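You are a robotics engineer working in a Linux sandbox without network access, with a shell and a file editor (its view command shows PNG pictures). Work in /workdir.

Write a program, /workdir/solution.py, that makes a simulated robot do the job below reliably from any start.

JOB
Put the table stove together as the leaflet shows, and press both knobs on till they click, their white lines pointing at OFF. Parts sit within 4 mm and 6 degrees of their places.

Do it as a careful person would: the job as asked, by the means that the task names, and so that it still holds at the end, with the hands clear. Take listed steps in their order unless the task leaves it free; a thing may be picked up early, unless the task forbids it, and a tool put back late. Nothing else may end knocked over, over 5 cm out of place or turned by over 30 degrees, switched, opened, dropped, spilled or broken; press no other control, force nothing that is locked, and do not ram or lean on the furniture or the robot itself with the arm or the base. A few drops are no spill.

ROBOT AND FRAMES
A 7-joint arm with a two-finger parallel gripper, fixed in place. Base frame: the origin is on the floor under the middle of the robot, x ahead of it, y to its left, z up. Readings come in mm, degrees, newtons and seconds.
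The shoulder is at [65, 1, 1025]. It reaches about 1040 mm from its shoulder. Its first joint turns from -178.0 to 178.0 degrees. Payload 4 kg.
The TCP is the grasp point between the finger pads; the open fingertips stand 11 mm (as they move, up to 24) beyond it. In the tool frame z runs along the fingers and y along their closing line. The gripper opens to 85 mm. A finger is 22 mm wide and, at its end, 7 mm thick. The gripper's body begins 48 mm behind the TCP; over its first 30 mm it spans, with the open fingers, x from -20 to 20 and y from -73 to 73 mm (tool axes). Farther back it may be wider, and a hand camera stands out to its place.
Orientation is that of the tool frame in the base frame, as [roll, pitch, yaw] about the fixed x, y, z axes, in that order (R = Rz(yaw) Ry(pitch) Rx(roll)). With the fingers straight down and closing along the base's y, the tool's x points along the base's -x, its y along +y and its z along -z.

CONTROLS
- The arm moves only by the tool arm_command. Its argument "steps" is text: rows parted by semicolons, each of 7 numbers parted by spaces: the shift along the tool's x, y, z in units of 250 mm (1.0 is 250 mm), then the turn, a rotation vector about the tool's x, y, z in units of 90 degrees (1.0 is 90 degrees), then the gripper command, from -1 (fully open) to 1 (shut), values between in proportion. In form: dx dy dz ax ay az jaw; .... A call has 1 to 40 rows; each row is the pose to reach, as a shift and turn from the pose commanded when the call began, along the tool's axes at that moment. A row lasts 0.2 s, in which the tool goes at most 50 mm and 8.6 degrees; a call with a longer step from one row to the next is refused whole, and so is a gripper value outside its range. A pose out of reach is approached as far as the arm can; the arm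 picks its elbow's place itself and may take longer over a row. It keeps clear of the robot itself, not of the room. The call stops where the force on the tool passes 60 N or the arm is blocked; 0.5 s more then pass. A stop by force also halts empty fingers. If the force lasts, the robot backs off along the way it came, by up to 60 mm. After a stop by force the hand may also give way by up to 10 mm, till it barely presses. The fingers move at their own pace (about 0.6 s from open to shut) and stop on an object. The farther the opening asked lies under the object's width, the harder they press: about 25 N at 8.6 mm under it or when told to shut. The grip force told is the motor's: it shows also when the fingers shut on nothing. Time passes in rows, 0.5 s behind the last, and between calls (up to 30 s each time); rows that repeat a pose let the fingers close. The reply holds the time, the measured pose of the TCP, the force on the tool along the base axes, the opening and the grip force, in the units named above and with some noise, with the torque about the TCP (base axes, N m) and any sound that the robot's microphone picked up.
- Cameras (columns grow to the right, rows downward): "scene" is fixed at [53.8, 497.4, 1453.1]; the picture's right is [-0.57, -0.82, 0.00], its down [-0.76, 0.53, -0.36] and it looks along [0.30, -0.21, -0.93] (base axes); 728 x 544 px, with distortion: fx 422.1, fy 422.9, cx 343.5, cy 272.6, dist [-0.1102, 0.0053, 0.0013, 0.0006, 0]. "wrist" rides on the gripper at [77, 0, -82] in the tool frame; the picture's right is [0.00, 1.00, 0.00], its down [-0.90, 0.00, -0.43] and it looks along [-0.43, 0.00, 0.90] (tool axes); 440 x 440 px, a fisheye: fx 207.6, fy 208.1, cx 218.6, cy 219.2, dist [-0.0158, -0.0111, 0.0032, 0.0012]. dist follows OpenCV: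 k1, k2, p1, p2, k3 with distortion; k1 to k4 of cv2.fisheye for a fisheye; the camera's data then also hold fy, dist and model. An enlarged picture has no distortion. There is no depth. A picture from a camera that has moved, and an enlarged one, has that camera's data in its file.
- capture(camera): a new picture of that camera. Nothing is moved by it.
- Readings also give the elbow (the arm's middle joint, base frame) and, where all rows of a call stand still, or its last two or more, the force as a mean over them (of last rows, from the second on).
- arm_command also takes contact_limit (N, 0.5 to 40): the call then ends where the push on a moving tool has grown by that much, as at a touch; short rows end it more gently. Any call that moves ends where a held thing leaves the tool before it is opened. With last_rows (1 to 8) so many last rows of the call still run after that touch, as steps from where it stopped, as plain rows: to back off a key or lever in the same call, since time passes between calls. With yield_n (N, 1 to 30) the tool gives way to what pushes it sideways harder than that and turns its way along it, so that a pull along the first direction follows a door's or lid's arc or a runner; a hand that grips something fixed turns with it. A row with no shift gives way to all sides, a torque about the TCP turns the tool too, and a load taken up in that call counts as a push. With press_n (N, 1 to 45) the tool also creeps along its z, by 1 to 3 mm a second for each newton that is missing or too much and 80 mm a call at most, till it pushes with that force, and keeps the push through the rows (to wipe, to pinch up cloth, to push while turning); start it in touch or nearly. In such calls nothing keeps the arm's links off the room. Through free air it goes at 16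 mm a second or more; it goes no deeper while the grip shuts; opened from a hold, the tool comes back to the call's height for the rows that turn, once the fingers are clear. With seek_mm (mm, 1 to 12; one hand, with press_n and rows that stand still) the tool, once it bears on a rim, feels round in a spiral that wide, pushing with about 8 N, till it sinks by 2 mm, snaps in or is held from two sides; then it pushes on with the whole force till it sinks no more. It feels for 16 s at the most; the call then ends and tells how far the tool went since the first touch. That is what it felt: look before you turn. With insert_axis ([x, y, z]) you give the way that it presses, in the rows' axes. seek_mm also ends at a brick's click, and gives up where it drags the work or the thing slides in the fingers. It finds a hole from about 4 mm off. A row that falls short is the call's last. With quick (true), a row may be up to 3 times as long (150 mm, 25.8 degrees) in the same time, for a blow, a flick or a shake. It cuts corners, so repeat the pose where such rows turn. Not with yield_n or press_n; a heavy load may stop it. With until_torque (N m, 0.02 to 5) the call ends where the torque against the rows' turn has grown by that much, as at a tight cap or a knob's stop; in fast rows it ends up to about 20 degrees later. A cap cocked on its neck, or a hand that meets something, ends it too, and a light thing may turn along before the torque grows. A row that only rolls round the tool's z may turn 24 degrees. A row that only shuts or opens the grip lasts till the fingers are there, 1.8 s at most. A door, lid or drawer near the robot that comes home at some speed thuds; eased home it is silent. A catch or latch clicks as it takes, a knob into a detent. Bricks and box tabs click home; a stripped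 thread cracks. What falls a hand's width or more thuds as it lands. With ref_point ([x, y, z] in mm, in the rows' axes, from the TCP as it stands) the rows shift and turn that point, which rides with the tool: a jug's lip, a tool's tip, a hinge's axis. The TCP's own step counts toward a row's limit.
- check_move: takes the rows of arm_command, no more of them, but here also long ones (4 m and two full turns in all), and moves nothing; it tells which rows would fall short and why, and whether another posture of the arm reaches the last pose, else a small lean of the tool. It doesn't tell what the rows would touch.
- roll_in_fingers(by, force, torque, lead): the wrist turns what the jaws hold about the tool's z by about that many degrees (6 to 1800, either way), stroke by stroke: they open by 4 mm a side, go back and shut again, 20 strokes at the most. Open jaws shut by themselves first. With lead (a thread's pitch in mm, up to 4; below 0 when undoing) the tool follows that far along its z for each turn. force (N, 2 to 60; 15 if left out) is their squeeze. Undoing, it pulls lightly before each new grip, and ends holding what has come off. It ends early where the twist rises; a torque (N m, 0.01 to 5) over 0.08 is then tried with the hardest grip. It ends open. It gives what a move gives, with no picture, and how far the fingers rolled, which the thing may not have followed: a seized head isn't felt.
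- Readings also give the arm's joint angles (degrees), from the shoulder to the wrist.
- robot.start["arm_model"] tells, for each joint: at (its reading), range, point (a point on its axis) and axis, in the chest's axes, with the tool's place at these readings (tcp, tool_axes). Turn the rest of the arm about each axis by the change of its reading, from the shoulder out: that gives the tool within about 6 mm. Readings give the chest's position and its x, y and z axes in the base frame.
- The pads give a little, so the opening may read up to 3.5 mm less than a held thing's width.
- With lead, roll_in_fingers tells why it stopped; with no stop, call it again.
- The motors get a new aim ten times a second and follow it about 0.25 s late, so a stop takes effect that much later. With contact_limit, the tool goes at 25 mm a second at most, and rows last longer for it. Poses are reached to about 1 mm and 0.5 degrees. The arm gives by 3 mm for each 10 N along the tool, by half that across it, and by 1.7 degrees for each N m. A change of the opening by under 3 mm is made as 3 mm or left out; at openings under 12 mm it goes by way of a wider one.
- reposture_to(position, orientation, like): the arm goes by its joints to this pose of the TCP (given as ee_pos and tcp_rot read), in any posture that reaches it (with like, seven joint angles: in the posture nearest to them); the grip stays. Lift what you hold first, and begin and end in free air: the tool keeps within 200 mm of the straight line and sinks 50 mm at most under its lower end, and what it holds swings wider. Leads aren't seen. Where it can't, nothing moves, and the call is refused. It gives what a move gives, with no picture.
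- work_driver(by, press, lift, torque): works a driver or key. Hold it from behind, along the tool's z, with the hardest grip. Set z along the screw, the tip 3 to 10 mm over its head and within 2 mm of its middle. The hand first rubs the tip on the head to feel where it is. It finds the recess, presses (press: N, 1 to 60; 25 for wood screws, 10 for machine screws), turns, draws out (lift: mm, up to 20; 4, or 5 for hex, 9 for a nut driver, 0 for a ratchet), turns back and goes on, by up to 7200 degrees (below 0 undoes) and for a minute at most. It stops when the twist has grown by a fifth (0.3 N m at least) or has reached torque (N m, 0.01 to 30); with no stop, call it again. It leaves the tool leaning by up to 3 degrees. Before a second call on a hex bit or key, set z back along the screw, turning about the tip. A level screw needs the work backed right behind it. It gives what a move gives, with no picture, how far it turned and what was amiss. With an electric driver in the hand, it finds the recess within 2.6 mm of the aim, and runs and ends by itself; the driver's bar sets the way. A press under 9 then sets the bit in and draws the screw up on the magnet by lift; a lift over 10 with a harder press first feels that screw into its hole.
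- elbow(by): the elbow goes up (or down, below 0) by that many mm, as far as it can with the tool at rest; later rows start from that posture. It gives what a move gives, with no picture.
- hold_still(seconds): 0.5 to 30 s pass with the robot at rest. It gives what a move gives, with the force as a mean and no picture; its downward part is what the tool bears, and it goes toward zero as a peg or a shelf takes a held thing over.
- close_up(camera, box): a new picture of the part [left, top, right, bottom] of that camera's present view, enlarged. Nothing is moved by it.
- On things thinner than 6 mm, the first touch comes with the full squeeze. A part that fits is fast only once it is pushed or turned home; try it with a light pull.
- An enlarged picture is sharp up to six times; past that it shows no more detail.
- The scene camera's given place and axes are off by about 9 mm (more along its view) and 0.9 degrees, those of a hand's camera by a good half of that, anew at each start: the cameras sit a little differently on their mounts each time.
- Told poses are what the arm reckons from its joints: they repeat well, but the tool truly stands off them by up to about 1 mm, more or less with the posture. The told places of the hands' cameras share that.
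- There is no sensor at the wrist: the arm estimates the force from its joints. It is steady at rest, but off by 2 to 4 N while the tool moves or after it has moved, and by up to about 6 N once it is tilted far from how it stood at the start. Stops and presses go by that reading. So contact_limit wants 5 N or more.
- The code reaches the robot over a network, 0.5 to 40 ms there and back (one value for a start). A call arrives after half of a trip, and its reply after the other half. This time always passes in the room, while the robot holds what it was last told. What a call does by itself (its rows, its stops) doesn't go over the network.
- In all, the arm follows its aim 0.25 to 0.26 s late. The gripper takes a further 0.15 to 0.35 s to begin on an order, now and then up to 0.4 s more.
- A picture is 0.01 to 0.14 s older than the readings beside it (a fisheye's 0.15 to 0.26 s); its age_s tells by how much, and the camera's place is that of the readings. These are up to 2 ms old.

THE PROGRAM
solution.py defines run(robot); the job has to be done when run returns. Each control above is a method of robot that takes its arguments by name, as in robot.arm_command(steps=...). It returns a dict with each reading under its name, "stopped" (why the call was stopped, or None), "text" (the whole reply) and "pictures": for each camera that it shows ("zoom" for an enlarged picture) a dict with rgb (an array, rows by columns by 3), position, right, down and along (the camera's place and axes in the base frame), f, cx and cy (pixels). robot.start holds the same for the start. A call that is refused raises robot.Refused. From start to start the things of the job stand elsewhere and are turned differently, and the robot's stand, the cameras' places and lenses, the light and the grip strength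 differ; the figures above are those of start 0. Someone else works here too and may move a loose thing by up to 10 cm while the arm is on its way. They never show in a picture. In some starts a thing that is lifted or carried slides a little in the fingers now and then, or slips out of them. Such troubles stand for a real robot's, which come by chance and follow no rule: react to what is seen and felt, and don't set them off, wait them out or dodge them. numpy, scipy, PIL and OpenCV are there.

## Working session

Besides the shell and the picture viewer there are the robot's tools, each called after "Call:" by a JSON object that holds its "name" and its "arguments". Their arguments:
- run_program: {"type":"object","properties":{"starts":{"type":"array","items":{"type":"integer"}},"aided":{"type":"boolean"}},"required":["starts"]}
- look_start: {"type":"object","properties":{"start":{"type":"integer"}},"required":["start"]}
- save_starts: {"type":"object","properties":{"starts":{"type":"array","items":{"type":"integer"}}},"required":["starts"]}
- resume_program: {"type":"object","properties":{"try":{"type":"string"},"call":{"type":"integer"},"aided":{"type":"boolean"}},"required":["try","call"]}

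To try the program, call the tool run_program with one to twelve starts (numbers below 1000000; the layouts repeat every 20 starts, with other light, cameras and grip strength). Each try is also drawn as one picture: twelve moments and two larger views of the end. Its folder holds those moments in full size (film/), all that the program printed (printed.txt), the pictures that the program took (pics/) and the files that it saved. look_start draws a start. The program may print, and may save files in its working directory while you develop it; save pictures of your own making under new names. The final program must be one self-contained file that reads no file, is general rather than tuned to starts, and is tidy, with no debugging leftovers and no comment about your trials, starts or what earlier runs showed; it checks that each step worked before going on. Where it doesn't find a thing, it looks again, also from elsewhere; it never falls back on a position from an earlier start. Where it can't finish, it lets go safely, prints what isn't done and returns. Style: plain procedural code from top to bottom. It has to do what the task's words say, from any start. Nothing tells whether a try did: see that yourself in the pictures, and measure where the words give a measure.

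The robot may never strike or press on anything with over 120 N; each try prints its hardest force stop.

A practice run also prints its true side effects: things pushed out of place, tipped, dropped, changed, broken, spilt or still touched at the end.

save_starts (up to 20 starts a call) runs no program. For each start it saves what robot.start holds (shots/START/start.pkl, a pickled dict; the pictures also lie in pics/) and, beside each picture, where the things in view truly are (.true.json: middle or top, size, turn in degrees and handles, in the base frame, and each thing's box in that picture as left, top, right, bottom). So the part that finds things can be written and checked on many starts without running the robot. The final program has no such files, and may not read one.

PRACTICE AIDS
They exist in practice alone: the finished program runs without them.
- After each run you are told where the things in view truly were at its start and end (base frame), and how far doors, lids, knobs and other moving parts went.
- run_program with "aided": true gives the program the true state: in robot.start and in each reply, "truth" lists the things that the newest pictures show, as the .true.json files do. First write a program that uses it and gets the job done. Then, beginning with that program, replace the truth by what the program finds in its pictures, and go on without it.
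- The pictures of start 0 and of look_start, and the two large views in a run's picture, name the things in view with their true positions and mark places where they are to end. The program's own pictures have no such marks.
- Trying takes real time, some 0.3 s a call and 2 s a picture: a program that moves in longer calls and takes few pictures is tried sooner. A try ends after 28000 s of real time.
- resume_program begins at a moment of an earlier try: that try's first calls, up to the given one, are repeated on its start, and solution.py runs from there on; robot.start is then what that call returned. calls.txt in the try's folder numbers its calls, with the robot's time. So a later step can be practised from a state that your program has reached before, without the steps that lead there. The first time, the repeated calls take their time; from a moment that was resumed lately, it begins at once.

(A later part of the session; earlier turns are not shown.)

```bash
cd /workdir; ls; cat build.sh; wc -l src/*.py solution*.py
```

```text
__pycache__
a1.py
a2.py
a3.py
a4.py
an.py
build.sh
devlib.py
ds.py
dv.py
ex.py
m4.npy
mont.py
pics
rep.sh
runs
shots
solution.py
solution_032.py
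src
src_v1
src_v2
src_v2b
src_v3
src_v4
src_v5
src_v6
start0
sub.py
t10.py
t11.py
t12.py
t13.py
t2.py
t3.py
t4.py
t5.py
t6.py
t7.py
t8.py
t9.py
t_cal.py
t_h2.py
t_h3.py
t_h4.py
t_hand.py
t_lean.py
t_m.py
t_parts.py
t_r2.py
t_red.py
t_reg.py
t_s2.py
t_sup.py
t_surv.py
t_unw.py
v
#!/bin/bash
cd /workdir; cat src/a_motion.py src/b_shapes.py src/c_vision.py src/d_look.py src/f_fallen.py src/e_job.py > solution.py
[ "$1" = final ] || cat src/z_dev.py $2 >> solution.py
python3 -m py_compile solution.py && wc -l solution.py
   165 src/a_motion.py
   163 src/b_shapes.py
   263 src/c_vision.py
   317 src/d_look.py
   130 src/dev_aided.py
   422 src/e_job.py
   187 src/f_fallen.py
    69 src/z_dev.py
  1618 solution.py
  1468 solution_032.py
  4802 total
```

```bash
cd /workdir; cat src/f_fallen.py
```

```text
# ---------------------------------------------------------------- a part that has landed aslant or fallen over

def grounds(view):
    """Points on the table and on the stove's top that cover what lies well under the camera."""
    below = tiles(view, 0.7 * (view["position"][2] - table_height()))
    return below + [tile + UP * STOVE_HEIGHT for tile in below if over_stove(tile)]


def perches(view, kind, ground):
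    """The poses in which a tray or a support can lie on something at a point and still turn its top to the camera."""
    slants = [turn(tilt) for tilt in grid(56, 8) if np.linalg.norm(tilt) <= 56]
    poses = [(ground + UP * 0.9 * SIZES[kind][0] * np.hypot(*R[:2, 2]), R) for R in slants]
    poses += [(ground + UP * z, np.eye(3)) for z in (10, 20, 30)]
    return [(p, R) for p, R in poses if (view["position"] - p) @ R[:, 2] > 0.45 * np.linalg.norm(view["position"] - p)]


def find_leaning(robot, kind):
    """Look near where a tray or a support slipped out whether it has landed on something; if so, note it as loose."""
    view, model, guesses = look(robot), FROM_AFAR[kind], []
    for ground in grounds(view):
        if np.linalg.norm((ground - state["dropped"][kind])[:2]) < 180:
            pose = fit_aslant(view, model, best_of(view, model, perches(view, kind, ground), grid(24, 4), 4), 2.0)
            if may_lie_at(pose[0]):
                guesses.append({"kind": kind, "pose": pose, "score": score_of(view, model, pose, 1.5)})
    for guess in sorted(guesses, key=lambda guess: -guess["score"])[:6]:
        view = look_at(robot, kind, guess["pose"], 10)
        pose, quality = fit_standing(view, kind, fit_aslant(view, model, guess["pose"], 1.0), 3)
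        if quality > 0.62:
            state["loose"] = distinct(state["loose"] + [{"kind": kind, "pose": pose, "score": 0.3 + quality}])
            return


def lowest(kind, R):
    """How far a solid with these axes reaches below its middle."""
    return -(np.vstack(SOLIDS[kind]["pieces"]) @ R[2]).min()


def rests(kind, at, wedged=False):
    """The poses in which a fallen part can lie on a point. One that may be `wedged` can have any tilt."""
    tilts = range(30, 181, 15) if wedged else SOLIDS[kind]["rests"]
    rolls = range(0, 180, 30) if wedged and kind == "knob" else [0]
    turned = [spin(yaw) @ turn([0, tilt, 0]) @ spin(roll) for tilt in tilts for roll in rolls
              for yaw in (range(0, 360, 15) if tilt < 180 or kind == "knob" else [0])]
    return [(at + UP * lowest(kind, R), R) for R in turned]


def right_colour(view, kind, pose):
    """Upside down, the round parts differ by colour rather than outline: the heads and the cap's plug are of brass."""
    inside = pose[0] + 0.7 * np.vstack(SOLIDS[kind]["pieces"]) @ pose[1].T
    _, green, blue = sample(view["rgb"], project(view, inside)).T + 25.0
    return tilt_of(pose[1]) < 150 or (np.median(green / blue) > 1.4) == (kind == "cap" or "head" in kind)


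def fit_lying(views, kind, at):
    """The pose of a part that lies near a point, as the last of some views shows it, and the least share of its
    outline found in any of them."""
    model, shifts, poses = SOLIDS[kind], grid(12, 1.5), rests(kind, at, cramped(at))
    lying = max(poses, key=lambda pose: sum(scan(view, model, pose, shifts, 1.5).max() for view in views))
    fits = []
    for view in views:
        p, R = best_of(view, model, [lying], shifts, 1.5)
        pose = best_of(view, model, [(p, spin(a) @ R) for a in range(-9, 10, 3)], grid(2.1, 0.7), 0.7)
        fits.append(refine(view, model, pose, (3, 3, 1, 4, 4, 6)))
    pose = fits[-1][0]
    agreed = np.linalg.norm(fits[0][0][0] - pose[0]) < 6 and right_colour(views[-1], kind, pose)
    return pose, agreed * min(quality for _, quality in fits)


def stands_at(view, at):
    """Whether a view shows one of the small parts standing upright near a point."""
    return any(fit_standing(view, kind, (at, np.eye(3)), 10, free=False)[1] > 0.8 for kind in SOLIDS)


def find_fallen(robot, kind):
    """The pose of a part that lies fallen over under the camera, made sure of from two sides, or None."""
    view, model, shifts, guesses = look(robot), SOLIDS[kind], grid(25, 2.5), []
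    for ground in grounds(view):
        p, R = best_of(view, model, rests(kind, ground), shifts, 2.5)
        p, R = best_of(view, model, [(p, R)], grid(2, 1), 1)
        if may_lie_at(p):
            score = score_of(view, model, (p, R), 1)
            guesses.append({"kind": kind, "pose": (p - UP * lowest(kind, R), R), "score": score})
    places = [guess["pose"][0] for guess in distinct(guesses)[:5]]
    left = state["dropped"].get(kind)
    if left is not None and np.linalg.norm((left - view["position"])[:2]) < 100:
        places.insert(0, np.array([*left[:2], table_height() + STOVE_HEIGHT * over_stove(left)]))
    first_views = [look(robot, at + UP * 15, model["width"] / 2 + 22) for at in places]
    for at, first in zip(places, first_views):
        if fit_lying([first], kind, at)[1] > 0.7:
            sides = [viewpoint(at, 200, state["away"] + twist, 20) for twist in (0, -60, 60)]
            travel(robot, *min(sides, key=lambda side: awkwardness(*side, hand_points(85), posts(), 0)))
            second = look(robot, at + UP * 15, model["width"] / 2 + 22)
            pose, quality = fit_lying([first, second], kind, at)
            if quality > 0.75 and not (stands_at(first, at) and stands_at(second, at)):
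                return pose
    return None


def grip_lying(kind, pose, heading, lean):
    """The hand's pose to hold a lying part by its middle, or as near to it as the ground allows."""
    axes = hand_axes(heading, lean)
    tips = pose[0] + axes[:, 2] * 7
    tips[2] = max(tips[2], pose[0][2] - lowest(kind, pose[1]) + 2 + 11 * abs(np.sin(np.radians(lean))))
    return tips - axes[:, 2] * tip_length(SOLIDS[kind]["width"]), axes


def plan_turn(kind, pose):
    """A grip on a lying part, and a pose between the burners to leave it in, as near to upright as one stroke gets."""
    model, (p, R) = SOLIDS[kind], pose
    obstacles, points = posts(), hand_points(model["width"] + OPENING)
    spots, puts = [beside_stove(0, away, 0) for away in range(-75, 76, 15)], []
    for lean in range(-22, 67, 11):
        grips = [grip_lying(kind, (spot + UP * lowest(kind, R), R), outward(spot), lean) for spot in spots]
        costs = [awkwardness(*grip, points, obstacles, 0) + abs(i - 5) / 2 for i, grip in enumerate(grips)]
        puts.append((min(costs), spots[np.argmin(costs)], grips[np.argmin(costs)][1]))
    plans = []
    for heading in angle_of(R[:, 1]) - 90 + np.arange(0, 360, 15 if R[2, 2] < -0.95 and kind != "knob" else 180):
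        for lean in range(-33, 23, 11):
            grip = grip_lying(kind, pose, heading, lean)
            taking = awkwardness(*grip, points, obstacles, ((p - state["stove"][0]) @ unit(state["away"])) + 60)
            for putting, spot, axes in puts:
                turned = axes @ grip[1].T @ R
                tilt = tilt_of(turned)
                steady = tilt < 0.4 * min(model["rests"]) or min(abs(tilt - other) for other in model["rests"]) < 7
                cost = taking + putting + tilt + (0 if steady else 1000)
                plans.append((cost, grip, (spot + UP * lowest(kind, turned), turned)))
    return min(plans, key=lambda plan: plan[0])[1:]


def pinch(robot, kind, pose, p, axes):
    """Bring the hand down to a grip on a part that it is to move, and shut the fingers. True if it got there."""
    set_gap(robot, SOLIDS[kind]["width"] + OPENING, wait=False)
    if not travel(robot, p + UP * (SOLIDS[kind]["width"] + 30), axes):
        return False
    if move(robot, p, axes, step=5, contact_limit=8) or settle(robot, p, axes, 0.6):
        return False
    set_gap(robot, 0)
    set_held(pose)
    return True


def leave(robot, kind, pose):
    """Note where the part is left, open the fingers, let it settle, and draw the hand up."""
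    state["dropped"][kind], state["held"] = (held_pose() if state["held"] else pose)[0], None
    set_gap(robot, SOLIDS[kind]["width"] + OPENING)
    robot.hold_still(seconds=2)
    move(robot, state["p"] + UP * (SOLIDS[kind]["width"] + 30), step=15)
    set_gap(robot, 85, wait=False)


def pull_clear(robot, kind, pose):
    """Drag a part away from the stove's side, pinching it along that side."""
    room, out = off_the_stove(pose[0])
    grips = [grip_lying(kind, (pose[0] + out * max(0, 17 - room), pose[1]), angle_of(-out), a) for a in (11, 22, 33)]
    points = hand_points(SOLIDS[kind]["width"] + OPENING)
    if pinch(robot, kind, pose, *min(grips, key=lambda grip: awkwardness(*grip, points, posts(), 300))):
        move(robot, state["p"] + out * (HAND_ROOM + 25 - room) + UP, step=5, contact_limit=12)
    leave(robot, kind, pose)


def turn_up(robot, kind, pose):
    """Lay a fallen part on the stove, turned towards upright."""
    width, (grip, goal) = SOLIDS[kind]["width"], plan_turn(kind, pose)
    if pinch(robot, kind, pose, *grip):
        z = posts()[:, 2].max() + width / 2 + 25
        way = [hand_pose_for((np.array([*place[:2], z]), R)) for place, R in (pose, goal)]
        if abs(state["gap"] - width) < 4 and not (move(robot, *way[0], step=25) or move(robot, *way[1], step=25)):
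            pose = goal
        if abs(state["gap"] - width) < 4:
            move(robot, state["p"] - UP * (held_pose()[0][2] - pose[0][2] + 3), step=4, contact_limit=6)
    leave(robot, kind, pose)


def stand_up(robot, kind, count):
    """If a part lies fallen over under the camera, turn it stroke by stroke until it is seen standing."""
    for _ in range(6):
        pose = None if len(known(kind)) >= count else find_fallen(robot, kind)
        if pose is None:
            break
        state["loose"] = [thing for thing in state["loose"] if apart(thing, {"kind": kind, "pose": pose})]
        if cramped(pose[0]):
            pull_clear(robot, kind, pose)
        else:
            turn_up(robot, kind, pose)
        look_down(robot, state["dropped"][kind] - unit(state["away"]) * 50, 0, kind)
```

```bash
cd /workdir; cat src/e_job.py
```

```text
# ---------------------------------------------------------------- choosing a grip

def posts(but=None):
    """Upright cylinders (x, y, top, radius) that enclose the parts and what stands out of the stove."""
    rows = [[*on_stove(at, z)[0], radius] for at, z, radius in STOVE_POSTS]
    parts = [(thing["kind"], thing["pose"]) for thing in state["loose"] if thing is not but]
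    for kind, (p, R) in parts + [(kind, seat_of(kind, at)) for kind, at in state["placed"]]:
        radius, height = SIZES[kind]
        if kind == "support":
            rows += [[*(p + R @ (unit(a) * r + UP * height)), 13] for a in (0, 90, 180, 270) for r in (53, 78)]
            radius, height = 80, 6
        rows.append([*(p + UP * (height + radius * np.hypot(*R[:2, 2]))), radius])
    return np.array(rows)


def hand_points(gap):
    """Points on the outside of the fingers, the gripper, the wrist and the camera, in tool axes."""
    tip, half = tip_length(gap), gap / 2
    slices = [(-11, 11, half + 7, tip), (-11, 11, half + 11, tip - 12), (-11, 11, half + 16, tip - 25),
              (-19, 19, half + 32, tip - 40), (-20, 20, half + 32, -55), (-40, 40, 40, -78), (-50, 45, 50, -105),
              (-50, 45, 50, -130), (-45, 45, 45, -160), (-48, 48, 48, -210), (-55, 55, 55, -310), (50, 98, 22, -64)]
    return np.array([(x, y, z) for x0, x1, w, z in slices for x in (x0, (x0 + x1) / 2, x1) for y in (-w, 0, w)])


def crowding(points, obstacles, bounds):
    """By how much points come closer than is comfortable to obstacles, the stove or the edge of the known space."""
    def distance(out):
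        return np.linalg.norm(np.maximum(out, 0), axis=-1) + np.minimum(out.max(-1), 0)

    aside = np.linalg.norm(points[:, None, :2] - obstacles[:, :2], axis=2) - obstacles[:, 3]
    to_things = distance(np.stack([aside, points[:, None, 2] - obstacles[:, 2]], -1)).min()
    local = (points - state["stove"][0]) @ spin(state["away"] - 90)
    to_stove = distance(np.column_stack([abs(local[:, :2]) - STOVE_HALF, local[:, 2]])).min()
    beyond = max(0, bounds[0] - local[:, 0].min(), local[:, 0].max() - bounds[1], local[:, 1].max() - bounds[2])
    return max(0, 12 - to_things) ** 2 / 4 + max(0, 14 - to_stove) ** 2 / 4 + beyond / 2


def awkwardness(p, axes, points, obstacles, behind):
    """What speaks against a pose that the hand comes down to. It may go as far as `behind` the stove's middle."""
    twist = abs(wrap(heading_of(axes) - outward(p)))
    bounds = (*state["bounds"][:2], max(state["bounds"][2], behind))
    return (10 * (out_of_reach(p, axes) + out_of_reach(p + UP * 70, axes)) + 0.04 * twist + max(0, twist - 160)
            + crowding(p + points @ axes.T, obstacles, bounds))


def slant_of(axes):
    """The turn by which a part leans, if it does so by more than the camera may be off."""
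    return axes @ level(axes).T if tilt_of(axes) > 3 else np.eye(3)


def grip_pose(kind, pose, heading, lean):
    """The hand's pose when it holds a part with this pose. A support is held by the arm nearest the wrist."""
    width, tips = GRIPS[kind]
    axes, slant = hand_axes(heading, lean), slant_of(pose[1])
    if kind == "support":
        offset = UP * 59 - unit(heading) * 54 - axes[:, 2] * (tip_length(width) - 11)
    else:
        offset = UP * (tips + 11 * abs(np.sin(np.radians(lean)))) - axes[:, 2] * tip_length(width)
    return pose[0] + slant @ offset, slant @ axes


def standoff(kind, heading):
    """From a seat to where its part is held so that the camera sees the seat past it."""
    return -unit(heading) * (0 if kind == "support" else SIZES[kind][0] + 38)


def plan_grip(thing, seat):
    """The heading and lean to take a part with, and the heading to set it down with."""
    kind, obstacles = thing["kind"], posts(but=thing)
    points = hand_points(GRIPS[kind][0] + OPENING)
    spots = [((other["pose"][0] - state["stove"][0]) @ spin(state["away"] - 90), SIZES[other["kind"]][0])
             for other in state["loose"] + [thing]]
    state["bounds"] = (min(state["bounds"][0], *(p[0] - r for p, r in spots)),
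                       max(state["bounds"][1], *(p[0] + r for p, r in spots)), state["bounds"][2])

    def cost(pose, heading, lean, behind):
        p, axes = grip_pose(kind, pose, heading, lean)
        eye = {"position": p + axes @ state["camera at"] + UP * 20}
        hidden = behind_stove(eye, pose[0] + SIZES[kind][0] * np.array([unit(a) for a in range(0, 360, 45)])).mean()
        return awkwardness(p, axes, points, obstacles, behind) + 12 * hidden

    def take_cost(heading, lean):
        barred = sum(abs(wrap(heading - other, 180)) < 25 for other in state["barred"])
        return cost(thing["pose"], heading, lean, spots[-1][0][1] + spots[-1][1] + 30) + 40 * barred

    def put_cost(heading, lean):
        aiming = grip_pose(kind, (seat[0] + standoff(kind, heading) + UP * 70, seat[1]), heading, lean)
        return cost(seat, heading, lean, 0) + 10 * out_of_reach(*aiming)

    yaw, seat_yaw = yaw_of(thing["pose"][1]), yaw_of(seat[1])
    if kind == "knob":
        choices = [([yaw + a], [seat_yaw + a]) for a in (0, 180)]
    elif kind == "support":
        choices = [(yaw + np.arange(0, 360, 90), seat_yaw + np.arange(0, 360, 90))]
    else:
        choices = [(state["away"] + np.arange(-165, 166, 15), outward(seat[0]) + np.array([0, -30, 30]))]
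    plans = []
    for lean in range(-12, 46, 3):
        for takes, sets in choices:
            taking = min((take_cost(heading, lean), heading) for heading in takes)
            putting = min((put_cost(heading, lean), heading) for heading in sets)
            plans.append((taking[0] + putting[0] + abs(lean), taking[1], lean, putting[1]))
    return min(plans)[1:]


# ---------------------------------------------------------------- taking a part

def held_pose():
    return state["p"] + state["R"] @ state["held"][0], state["R"] @ state["held"][1]


def set_held(pose):
    state["held"] = (pose[0] - state["p"]) @ state["R"], state["R"].T @ pose[1]


def hand_pose_for(pose):
    """Where the hand must be for the part that it holds to have this pose."""
    axes = pose[1] @ state["held"][1].T
    return pose[0] - axes @ state["held"][0], axes


def holds(kind):
    """Whether the opening of the fingers fits the part."""
    return GRIPS[kind][0] - min(4, GRIPS[kind][0] / 2) < state["gap"] < GRIPS[kind][0] + 4


def check_hold(robot, kind):
    """See how the part lies in the fingers, where it may have slid or swung. False if it has gone or slid far."""
    rest(robot)
    if not holds(kind):
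        return False
    pose, quality = fit_in_hand(look_at(robot, kind, held_pose(), 10), kind, held_pose())
    if quality > 0.5:
        set_held(pose)
    return quality > 0.5


def let_go(robot, kind):
    """Open the fingers, which is safe only with the part standing, and draw the hand up."""
    if not holds(kind):
        state["dropped"][kind] = state["p"]
    set_gap(robot, GRIPS[kind][0] + OPENING)
    move(robot, state["p"] + UP * 65, step=20)
    set_gap(robot, min(85, GRIPS[kind][0] + 40), wait=False)
    state["held"] = None


def approach(robot, thing, seat):
    """Bring the open fingers over a part and measure it. Returns the part, as it now lies, and the plan to grip it."""
    kind, plan = thing["kind"], plan_grip(thing, seat)
    set_gap(robot, min(85, GRIPS[kind][0] + 40), wait=False)
    for measured_before in (False, True, True):
        p, axes = grip_pose(kind, thing["pose"], *plan[:2])
        if np.linalg.norm((p - state["p"])[:2]) < 25 and abs(wrap(heading_of(axes) - heading_of(state["R"]))) < 20:
            move(robot, p + UP * 75, axes)
            rest(robot)
        else:
            travel(robot, p + UP * 75, axes)
        look_around(robot)
        pose, quality = measure(robot, kind, thing["pose"], 12, free=kind != "knob")
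        if quality < 0.58:
            state["loose"] = [other for other in state["loose"] if other["kind"] != kind or apart(other, thing)]
            break
        stayed = measured_before and np.linalg.norm(pose[0] - thing["pose"][0]) < 4
        thing = {"kind": kind, "pose": pose, "score": quality}
        state["loose"] = [other for other in state["loose"] if apart(other, thing)] + [thing]
        tried, plan = plan, plan_grip(thing, seat)
        if abs(wrap(plan[0] - tried[0])) < 16 and abs(plan[1] - tried[1]) < 7:
            return thing, plan
        if stayed:
            return thing, tried
    return None, None


def take(robot, thing, plan):
    """Look once more from just above the part, grip it and lift it. True if it is in the hand."""
    kind, (heading, lean, _) = thing["kind"], plan
    width, tips = GRIPS[kind]
    above = slant_of(thing["pose"][1]) @ UP * (SIZES[kind][1] - tips + 9)
    p, axes = grip_pose(kind, thing["pose"], heading, lean)
    set_gap(robot, width + OPENING, wait=False)
    stopped = move(robot, p + above + UP * 20, axes, step=15) or move(robot, p + above, axes, step=10, contact_limit=10)
    rest(robot)
    pose, quality = measure(robot, kind, thing["pose"], 4, turns=(-2, 0, 2), free=kind != "knob")
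    state["loose"] = [other for other in state["loose"] if other is not thing]
    if not stopped and quality > 0.55:
        if kind in ("support", "knob"):
            heading += wrap(yaw_of(pose[1]) - heading, 90)
        p, axes = grip_pose(kind, pose, heading, lean)
        settle(robot, p + above, axes)
        move(robot, p, axes, step=3, contact_limit=8)
        stopped = state["p"][2] > p[2] + 2.5
    if stopped:
        state["barred"].append(heading)
    if stopped or quality <= 0.55:
        move(robot, state["p"] + UP * 60, step=20)
        return False
    settle(robot, p, axes, 0.6)
    set_gap(robot, 0)
    set_held((pose[0] - axes[:, 1] * ((pose[0] - state["p"]) @ axes[:, 1]), pose[1]))
    if holds(kind) and not move(robot, state["p"] + UP * 20, step=4, contact_limit=15) and check_hold(robot, kind):
        return True
    if holds(kind):
        state["barred"].append(heading)
    put_back(robot, kind)
    return False


def put_back(robot, kind):
    """Lower whatever the fingers still hold until it stands, and let go."""
    rest(robot)
    if holds(kind):
        move(robot, state["p"] - UP * (held_pose()[0][2] - table_height() + 2), step=3, contact_limit=7)
    let_go(robot, kind)


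# ---------------------------------------------------------------- setting a part in its place

def carry(robot, kind, goal):
    """Carry the part, upright and just high enough, to above a pose. Returns why it stopped, or None."""
    p, R = held_pose()
    obstacles = posts()
    path = np.linspace(p[:2], goal[0][:2], 40)
    gaps = np.linalg.norm(path[:, None] - obstacles[:, :2], axis=2).min(0) - obstacles[:, 3] - SIZES[kind][0]
    aside, above = (120, 26) if kind == "support" else (25, 16)
    z = max(state["stove"][0][2] + 14, *obstacles[gaps < aside, 2], goal[0][2]) + above
    return (move(robot, *hand_pose_for((np.array([*p[:2], z]), level(R))), step=20)
            or move(robot, *hand_pose_for((np.array([*goal[0][:2], z]), goal[1])), step=30))


def aim(robot, kind, at, seat, heading):
    """Carry the part up to its seat and measure what it goes on. Returns the seat as seen, or None."""
    mark, z = GOES_ON[kind]
    mark = f"{'large' if at == LARGE_BURNER else 'small'} tube" if mark == "tube" else mark
    R = level(held_pose()[1])
    R = spin(heading - heading_of(state["R"])) @ R
    if kind in ("support", "knob"):
        R = spin(wrap(yaw_of(seat[1]) - yaw_of(R), 90)) @ R
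    for further in (0, 25):
        stopped = carry(robot, kind, (seat[0] + standoff(kind, heading) - unit(heading) * further, R))
        if stopped or not check_hold(robot, kind):
            return None
        (p, _), quality = measure(robot, mark, on_stove(at, z), 6 + further, free=False)
        if quality > 0.6:
            centring = np.clip((on_stove(at, z)[0] - p) / 2, -0.5, 0.5) * (mark in GRIPS)
            return p + centring + UP * (SEATS[kind][0] - z), R
    return None


def lower(robot, kind, seat):
    """Set the part down on its seat until it touches. Returns how far above the seat it came to a stop."""
    hover = seat[0] + UP * (SEATS[kind][1] + 4), seat[1]
    p, axes = hand_pose_for(hover)
    over = np.array([*p[:2], max(p[2], state["p"][2])])
    if move(robot, over, axes, step=20) or move(robot, p, axes, step=8, contact_limit=10) or settle(robot, p, axes):
        return None
    for _ in range(2):
        move(robot, p - UP * (SEATS[kind][1] + 9), axes, step=1.5, contact_limit=6)
        if not holds(kind):
            return None
        if held_pose()[0][2] - seat[0][2] < SEATED:
            break
    return held_pose()[0][2] - seat[0][2]


def feel_for_seat(robot):
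    """Let the part feel its way from a rim into its seat, and leave the hand resting lightly."""
    down = [float(v) for v in -UP @ state["R"]]
    if not send(robot, [(state["p"], state["R"])] * 3, press_n=10, seek_mm=3, insert_axis=down)["stopped"]:
        move(robot, state["p"] - UP * 12, step=1.5, contact_limit=5)


def press_home(robot):
    """Push straight down, harder and harder, and take back what the arm has given. True if the part has clicked,
    or else withstands a light pull."""
    top, pushed, stopped = state["p"][2], 0, None
    while not (state["clicked"] or stopped or pushed >= 40 or state["force"][2] > 42):
        stopped = send(robot, [(state["p"] - UP * 2, state["R"])] * 3)["stopped"]
        pushed += 2
    if not stopped:
        send(robot, [(state["p"] + UP * max(0, pushed - (top - state["p"][2]) - 1), state["R"])] * 3)
    if not state["clicked"]:
        top = state["p"][2]
        move(robot, state["p"] + UP * 15, step=1.5, contact_limit=6)
        state["clicked"] = holds("knob") and state["p"][2] < top + 2
    return state["clicked"]


def set_in_place(robot, kind, at, seat, heading):
    """Bring the held part to its seat and push it home. True if it got there."""
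    for _ in range(3):
        goal = aim(robot, kind, at, seat, heading)
        if goal is None:
            return False
        height = lower(robot, kind, goal)
        on_rim = height is not None and height > SEATED
        if on_rim and check_hold(robot, kind) and held_pose()[0][2] - goal[0][2] > SEATED:
            feel_for_seat(robot)
        if not holds(kind):
            return False
        if held_pose()[0][2] - goal[0][2] < SEATED and (kind != "knob" or press_home(robot)):
            return True
        move(robot, state["p"] + UP * (SEATS[kind][1] + 6), step=5)
    return False


def sits(kind, pose, seat):
    """Whether a part with this pose is in its place, with a margin for what the camera may be off."""
    off = pose[0] - seat[0]
    yaw = wrap(yaw_of(pose[1]) - yaw_of(seat[1]), {"support": 90, "knob": 360}.get(kind, 1))
    centred = np.linalg.norm(off[:2]) < (2.8 if kind == "support" else 3.6)
    return centred and abs(off[2]) < 3.5 and tilt_of(pose[1]) < 4 and abs(yaw) < 5


def inspect(robot, kind, seat):
    """Measure the part at a seat, from other sides if it seems amiss or has fallen before.
    Returns whether it sits, and the part as seen, or None if it is not there."""
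    radius, height = SIZES[kind]
    thing = None
    for twist in (60, -60, 0) if kind in state["dropped"] else (None, 0, 50):
        if twist is None:
            rest(robot)
        else:
            face(robot, seat[0] + UP * height / 2, 190 + radius / 2, outward(seat[0]) + twist, 15)
        pose, quality = measure(robot, kind, seat, 8, turns=None if "head" in kind else (-6, -3, 0, 3, 6))
        if quality > 0.55:
            thing = {"kind": kind, "pose": pose, "score": quality}
            if sits(kind, pose, seat):
                return True, thing
    return False, thing


# ---------------------------------------------------------------- the job

def fit_part(robot, kind, at, count):
    """Put one of the `count` loose parts of a kind in its place. True once it is seen to sit there."""
    last = misplaced = None
    state.update(clicked=False, barred=[])
    for _ in range(9):
        seat = seat_of(kind, at)
        choice = [misplaced] if misplaced else seek_part(robot, kind, count, last)
        if not choice:
            return False
        thing = min(choice, key=lambda thing: np.linalg.norm(thing["pose"][0] - seat[0]))
        last = thing["pose"][0]
        thing, plan = approach(robot, thing, seat)
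        misplaced = None
        if thing is None:
            continue
        if take(robot, thing, plan):
            source = thing["pose"][0], level(held_pose()[1])
            if not set_in_place(robot, kind, at, seat, plan[2]) and holds(kind):
                carry(robot, kind, source)
                put_back(robot, kind)
                check_stove(robot)
            else:
                last = held_pose()[0]
                let_go(robot, kind)
        elif state["barred"] and kind in SOLIDS and cramped(last):
            pull_clear(robot, kind, (last + UP * lowest(kind, thing["pose"][1]), thing["pose"][1]))
            state["barred"] = []
        if np.linalg.norm((last - seat[0])[:2]) < 60:
            seated, misplaced = inspect(robot, kind, seat)
            if not seated and check_stove(robot):
                seated, misplaced = inspect(robot, kind, seat_of(kind, at))
            if seated and (kind != "knob" or state["clicked"]):
                return True
    return False


def begin(robot):
    """Set up what is known at the start."""
    state["clicked"] = False      # whether a click has been heard in the present step
    note(robot.start)
    lens = robot.start["pictures"]["wrist"]
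    chest = np.array(robot.start["chest position"])
    first, second = robot.start["arm_model"]["point"][:2]
    state.update({
        "shoulder": chest + [first[0], first[1], second[2]],
        "jaw": -1.0,              # the gripper command
        "lens": lens,             # the hand camera, with its told place and axes in the tool frame
        "camera at": (lens["position"] - state["p"]) @ state["R"],
        "camera axes": state["R"].T @ np.column_stack([lens["right"], lens["down"], lens["along"]]),
        "mount": np.zeros(6),     # by how much it truly is shifted and turned from there
        "held": None,             # the pose of the part in the hand, in the tool frame
        "loose": [],              # the parts seen lying about
        "placed": [],             # the steps that are done
        "barred": [],             # the headings from which taking the present part has gone wrong
        "dropped": {},            # for each kind, where one has slipped out or was last laid down out of place
        "bounds": (-STOVE_HALF[0] - 60, STOVE_HALF[0] + 60, STOVE_HALF[1] + 45),    # free space: left, right, behind
    })


def assemble(robot):
    """Find the stove and the parts, do the steps in their order, and take the hand away."""
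    if not (find_stove(robot) and calibrate(robot)):
        print("The stove was not found.")
        return
    for right, away, twist in SURVEY:
        look_down(robot, beside_stove(right, away, 0), twist)
    for i, (kind, at) in enumerate(STEPS):
        if not fit_part(robot, kind, at, [other for other, _ in STEPS[i:]].count(kind)):
            break
        state["placed"].append((kind, at))
    face(robot, beside_stove(0, -60, 0), 300, state["away"], 25)


def run(robot):
    begin(robot)
    try:
        assemble(robot)
    except robot.Refused as refusal:
        print("The robot refused a call:", refusal)
        if state["held"]:
            put_back(robot, STEPS[len(state["placed"])][0])
    left = STEPS[len(state["placed"]):]
    if left:
        print("Not done:", ", ".join(kind for kind, _ in left))
    else:
        print("The stove is put together, with both knobs at OFF.")
```

```bash
cd /workdir; cat src/d_look.py
```

```text
# ---------------------------------------------------------------- looking

def look(robot, at=None, radius=0.0):
    """A picture of the hand camera: the whole of it, or an enlargement of a ball round a point."""
    if at is not None:
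        axes = state["R"] @ state["camera axes"]
        lens = mounted({**state["lens"], "position": state["p"] + state["R"] @ state["camera at"],
                        **dict(zip(("right", "down", "along"), axes.T))}, state["mount"])
        sides = np.cross(at - lens["position"], axes.T[:2])
        sides *= radius / np.linalg.norm(sides, axis=1)[:, None]
        uv = project(lens, at + np.vstack([sides, -sides]))
        middle, half = (uv.min(0) + uv.max(0)) / 2, max(37, np.ptp(uv, axis=0).max() / 2)
        size = np.array(lens["rgb"].shape[1::-1])
        if np.linalg.norm(middle - size / 2) + half < 0.55 * size[0] and half < 0.36 * size[0]:
            box = [int(v) for v in (*np.maximum(middle - half, 0), *np.minimum(middle + half, size))]
            return hand_view(robot.close_up(camera="wrist", box=box)["pictures"]["zoom"])
    return hand_view(robot.capture(camera="wrist")["pictures"]["wrist"])


def look_at(robot, kind, pose, margin):
    radius, height = SIZES[kind]
    return look(robot, pose[0] + pose[1][:, 2] * height / 2, np.hypot(radius, height / 2) + margin)


def viewpoint(at, distance, heading, lean):
    """The hand's pose for its camera to look at a point, leaning as near to `lean` as the arm's reach allows."""
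    def pose(lean):
        axes = hand_axes(heading, lean)
        return at - axes @ (distance * state["camera axes"][:, 2] + state["camera at"]), axes

    return pose(min(range(-10, 50, 5), key=lambda a: abs(a - lean) + out_of_reach(*pose(a))))


def regain_posture(robot, p, axes):
    """Bring the arm back into its plain posture, before the stove or else above a given pose."""
    z = state["stove"][0][2] + 170
    move(robot, np.array([*state["p"][:2], max(state["p"][2], z)]))
    if state["p"][2] < z - 60:
        return
    before_stove = viewpoint(beside_stove(0, -60, 300), 0, state["away"], 10)
    for pose in (before_stove, (np.array([*p[:2], max(p[2], z)]), axes)):
        try:
            move_by_joints(robot, *pose)
            return
        except robot.Refused:
            continue


def travel(robot, p, axes):
    """Take the empty hand to a pose over the top of everything that can stand on the stove. True if it got there."""
    z = state["stove"][0][2] + 120
    for again in (False, True):
        if again or abs(state["joints"][2]) > 55:
            regain_posture(robot, p, axes)
        stopped = state["p"][2] < z - 5 and move(robot, np.array([*state["p"][:2], z]))
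        stopped = stopped or move(robot, np.array([*p[:2], max(z, p[2])]), axes)
        if not stopped or out_of_reach(p, axes) > 30:
            break
    if not stopped and p[2] < z:
        stopped = move(robot, p, axes, step=25)
    rest(robot)
    return not stopped


def face(robot, at, distance, heading, lean):
    travel(robot, *viewpoint(at, distance, heading, lean))


def measure(robot, kind, pose, reach, turns=None, free=True):
    return fit_standing(look_at(robot, kind, pose, reach), kind, pose, reach, turns, free)


# ---------------------------------------------------------------- the stove and the camera's mount

def on_stove(at, z=0.0, yaw=0.0):
    """A pose that is given in the stove's frame."""
    p, R = state["stove"]
    return p + R @ np.array([*at, z]), R @ spin(yaw)


def seat_of(kind, at):
    return on_stove(at, SEATS[kind][0], {"support": 45, "knob": 90}.get(kind, 0))


def off_the_stove(p):
    """How far a point is beyond the stove's nearest side, and the direction that leads away from that side."""
    local = ((p - state["stove"][0]) @ state["stove"][1])[:2]
    side = (abs(local) - STOVE_HALF).argmax()
    return abs(local[side]) - STOVE_HALF[side], state["stove"][1][:, side] * np.sign(local[side])


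def over_stove(p):
    return bool(off_the_stove(p)[0] < 0)


def cramped(p):
    return 0 < off_the_stove(p)[0] < HAND_ROOM


def may_lie_at(p):
    """Whether a loose part can be at a point: not in the stove, at the leaflet, or where a fitted part belongs."""
    right, away, z = (p - state["stove"][0]) @ spin(state["away"] - 90)
    taken = any(np.linalg.norm((p - on_stove(at)[0])[:2]) < 15 for _, at in STEPS) if z > -15 else over_stove(p)
    return not taken and away < (STOVE_HALF[1] if abs(right) < STOVE_HALF[0] + 40 else 260)


def set_stove(p, yaw):
    """Keep the stove's pose, and the direction square to it that leads away from the robot."""
    state["stove"] = p, spin(yaw)
    state["away"] = outward(p) + wrap(yaw + 90 - outward(p), 180)


def table_height():
    return state["stove"][0][2] - STOVE_HEIGHT


def beside_stove(right, away, z):
    """A point that is given from the middle of the stove's top, as the robot faces it."""
    return state["stove"][0] + unit(state["away"] - 90) * right + unit(state["away"]) * away + UP * z


def red_patch(view, z):
    """The largest red patch that a picture shows at this height: its middle, direction, length and width."""
    points = UP * z + grid(1100, 4)
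    side = int(np.sqrt(len(points)))
    sight = points - view["position"]
    r, g, b = sample(view["rgb"], project(view, points).reshape(side, side, 2)).reshape(-1, 3).T + 5.0
    red = (r > 1.5 * g) & (g < 1.3 * b) & (sight @ view["along"] > 0.45 * np.linalg.norm(sight, axis=1))
    brush = cv2.getStructuringElement(cv2.MORPH_ELLIPSE, (11, 11))
    mask = cv2.morphologyEx(red.astype(np.uint8).reshape(side, side), cv2.MORPH_OPEN, brush)
    count, labels = cv2.connectedComponents(mask)
    if count < 2:
        return None
    largest = labels.ravel() == 1 + np.bincount(labels.ravel())[1:].argmax()
    middle, size, angle = cv2.minAreaRect(points[largest, :2].astype(np.float32))
    return np.array([*middle, z]), angle + 90 * (size[1] > size[0]), max(size) + 4, min(size) + 4


def see_stove(robot):
    """From above the stove, take its pose from its red top, and tell its front by the dots round the spindles."""
    view = look(robot)
    patch = red_patch(view, state["stove"][0][2])
    if patch is None:
        return False
    middle, yaw, length, width = patch
    whole = 1.7 < length / width < 2.0 and 0.7 < length / RED_LENGTH < 1.4
    middle = view["position"] + (middle - view["position"]) * (RED_LENGTH / length if whole else 1)
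    for way in (yaw, yaw + 180):
        set_stove(middle, way)
        view = look_at(robot, "panel", on_stove(PANEL), 25)
        pose = search(view, SHAPES["panel"], on_stove(PANEL), 25, 1.5, (-16, -8, 0, 8, 16), TURNS["panel"])
        (p, R), quality = refine(view, SHAPES["panel"], pose, (5, 5, 10, 0, 0, 3))
        if whole and quality > 0.7:
            set_stove(p - R @ np.array([*PANEL, 0]), yaw_of(R))
            return True
    return False


def find_stove(robot):
    """Go where the scene camera, or else the hand camera, shows a large red patch, and make sure of it."""
    for bearing in (None, None, 45, 0, 90, -45):
        if bearing is None:
            view = robot.capture(camera="scene")["pictures"]["scene"]
        else:
            move_by_joints(robot, state["shoulder"] + unit(bearing) * 550 + UP * 50, hand_axes(bearing, 20))
            rest(robot)
            view = look(robot)
        patch = red_patch(view, WORK_HEIGHT)
        if patch is None or patch[2] < 200:
            continue
        set_stove(*patch[:2])
        for right, away in ((0, -15), (0, -15), (70, 15), (-70, -45)):
            pose = viewpoint(np.array([*beside_stove(right, away, 0)[:2], WORK_HEIGHT + 345]), 0, state["away"], 12)
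            if out_of_reach(*pose) > 10:
                break
            move_by_joints(robot, *pose)
            rest(robot)
            if see_stove(robot):
                return True
    return False


def check_stove(robot):
    """See by its dots whether the stove has been moved. If so, take its new pose and return True."""
    before = on_stove(PANEL)
    face(robot, before[0], 300, state["away"], 15)
    pose = search(look_at(robot, "panel", before, 100), SHAPES["panel"], before, 100, 2.0, turns=range(-21, 22, 3))
    face(robot, pose[0], 200, state["away"], 15)
    (p, R), quality = measure(robot, "panel", pose, 5, free=False)
    moved = quality > 0.75 and np.linalg.norm(p - before[0]) + 100 * np.linalg.norm(R - before[1]) > 3
    if moved:
        set_stove(p - R @ np.array([*PANEL, 0]), yaw_of(R))
    return moved


def calibrate(robot):
    """Look at the stove's dots and tubes from all round, and solve for the stove's pose and the camera's mount."""
    guess = np.r_[state["mount"], state["stove"][0], yaw_of(state["stove"][1])]
    sightings = []

    def residuals(x):
        errors = [misfit(mounted(told, x[:6]), (x[6:9], spin(x[9])), *edges) * 6 / np.sqrt(len(edges[0]))
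                  for told, edges in sightings]
        return np.concatenate(errors + [(x - guess) / (6, 6, 6, 0.7, 0.7, 0.7, 20, 20, 20, 5)])

    for twist, lean, back, distance in ((0, 25, 60, 230), (0, 45, 0, 260), (0, -5, 150, 200), (-90, 10, 110, 200),
                                        (90, 10, 110, 200), (165, 0, 130, 220)):
        face(robot, beside_stove(0, -back, 0), distance, state["away"] + twist, lean)
        for kind, at in MARKS:
            view = look_at(robot, kind, on_stove(at), 14)
            pose = search(view, SHAPES[kind], on_stove(at), 18, 1.0, range(-18, 19, 6))
            pose, quality = refine(view, SHAPES[kind], pose, (5, 5, 5, 0, 0, 3 * (kind in TURNS)))
            if quality > 0.75:
                local, uv, across, found, scale = match(view, SHAPES[kind], pose, 0.6)
                sightings.append((view["told"], (local[found] + [*at, 0], uv[found], across[found], scale)))
        solution = least_squares(residuals, guess)
        while np.sum(solution.fun ** 2) > 36 * len(sightings) + 40:
            ends = np.cumsum([0] + [len(edges[0]) for _, edges in sightings])
            sightings.pop(int(np.argmax([np.sum(solution.fun[a:b] ** 2) for a, b in zip(ends, ends[1:])])))
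            solution = least_squares(residuals, guess)
        state["mount"] = solution.x[:6]
        set_stove(solution.x[6:9], solution.x[9])
    regain_posture(robot, state["p"], state["R"])
    return len(sightings) >= 9


# ---------------------------------------------------------------- the loose parts
# A loose thing is a dict of its kind, its pose and a score for how sure the sighting is.

def apart(a, b):
    return np.linalg.norm((a["pose"][0] - b["pose"][0])[:2]) > 0.8 * (SIZES[a["kind"]][0] + SIZES[b["kind"]][0])


def in_sight(view, thing, reach):
    """Whether a thing lies within `reach` of the point under the camera, with little of it hidden."""
    model = FROM_AFAR[thing["kind"]]
    near = np.linalg.norm((thing["pose"][0] - view["position"])[:2]) < reach
    return near and len(outline(view, model, thing["pose"])[0]) > 0.75 * len(model["signs"])


def distinct(things):
    """Of things that overlap, the likeliest. Large ones count for more, since their rings resemble small ones."""
    kept = []
    for thing in sorted(things, key=lambda thing: -thing["score"] - SIZES[thing["kind"]][0] / 300):
        if all(apart(thing, other) for other in kept):
            kept.append(thing)
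    return kept


def tiles(view, reach):
    """Points on the table, 50 mm apart, that cover a circle under the camera."""
    below = np.array([*view["position"][:2], table_height()])
    return [below + shift for shift in grid(reach + 25, 50) if np.linalg.norm(shift) <= reach + 45]


def candidates(view, reach, sought):
    """The best place for each kind on each tile of the table in view; for the kind `sought`, of the stove too."""
    found = []
    for tile in tiles(view, reach):
        tries = [(kind, tile) for kind in FROM_AFAR]
        if sought and over_stove(tile):
            tries.append((sought, tile + UP * STOVE_HEIGHT))
        for kind, p in tries:
            for span, step in ((25, 2.5), (3, 1.0)):
                scores = scan(view, FROM_AFAR[kind], (p, np.eye(3)), grid(span, step), step)
                p = p + grid(span, step)[scores.argmax()]
                if scores.max() < 0.25:
                    break
            if scores.max() > 0.3 and may_lie_at(p):
                found.append({"kind": kind, "pose": (p, np.eye(3)), "score": scores.max()})
    return found


def look_around(robot, sought=None):
    """Bring the list of loose parts up to date with what lies under the camera. Whatever resembles the kind `sought`
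    is judged by an enlarged picture."""
    view = look(robot)
    reach = 0.85 * (view["position"][2] - table_height())
    found = candidates(view, reach, sought)
    seen = [thing for thing in distinct(thing for thing in found if thing["score"] > 0.47)
            if thing["kind"] != sought and in_sight(view, thing, reach)]
    for thing in seen:
        if thing["kind"] in ("support", "knob"):
            turns = TURNS[thing["kind"]][::2]
            thing["pose"] = search(view, SHAPES[thing["kind"]], thing["pose"], 2, 2.0, turns=turns)
    for thing in distinct(thing for thing in found if thing["kind"] == sought and in_sight(view, thing, reach))[:3]:
        pose, quality = measure(robot, sought, thing["pose"], 3, free=False)
        if quality > (0.75 if sought == "cap" else 0.58):
            seen.append({"kind": sought, "pose": pose, "score": 0.3 + quality})
    state["loose"] = distinct(seen + [thing for thing in state["loose"] if not in_sight(view, thing, reach - 15)])


def look_down(robot, at, twist, sought=None):
    face(robot, np.array([*at[:2], table_height() + 310]), 0, state["away"] + twist, 15)
    look_around(robot, sought)


def known(kind):
    """The loose parts of a kind, the likeliest first."""
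    return sorted((thing for thing in state["loose"] if thing["kind"] == kind), key=lambda thing: -thing["score"])


def seek_part(robot, kind, count, last):
    """Look until `count` parts of a kind are known: where one fell or was last, then all over and from other sides."""
    spots = [(at - unit(state["away"]) * 50, 0) for at in (state["dropped"].get(kind), last) if at is not None]
    spots += [(beside_stove(right, away, 0), twist) for right, away, twist in SURVEY + SECOND_SURVEY]
    for looks, (spot, twist) in enumerate(spots):
        if len(known(kind)) >= count:
            break
        look_down(robot, spot, twist, kind)
        if kind in SOLIDS and (kind in state["dropped"] or looks >= len(SURVEY)):
            stand_up(robot, kind, count)
        elif kind in state["dropped"] and len(known(kind)) < count:
            find_leaning(robot, kind)
    return known(kind)[:count]
```

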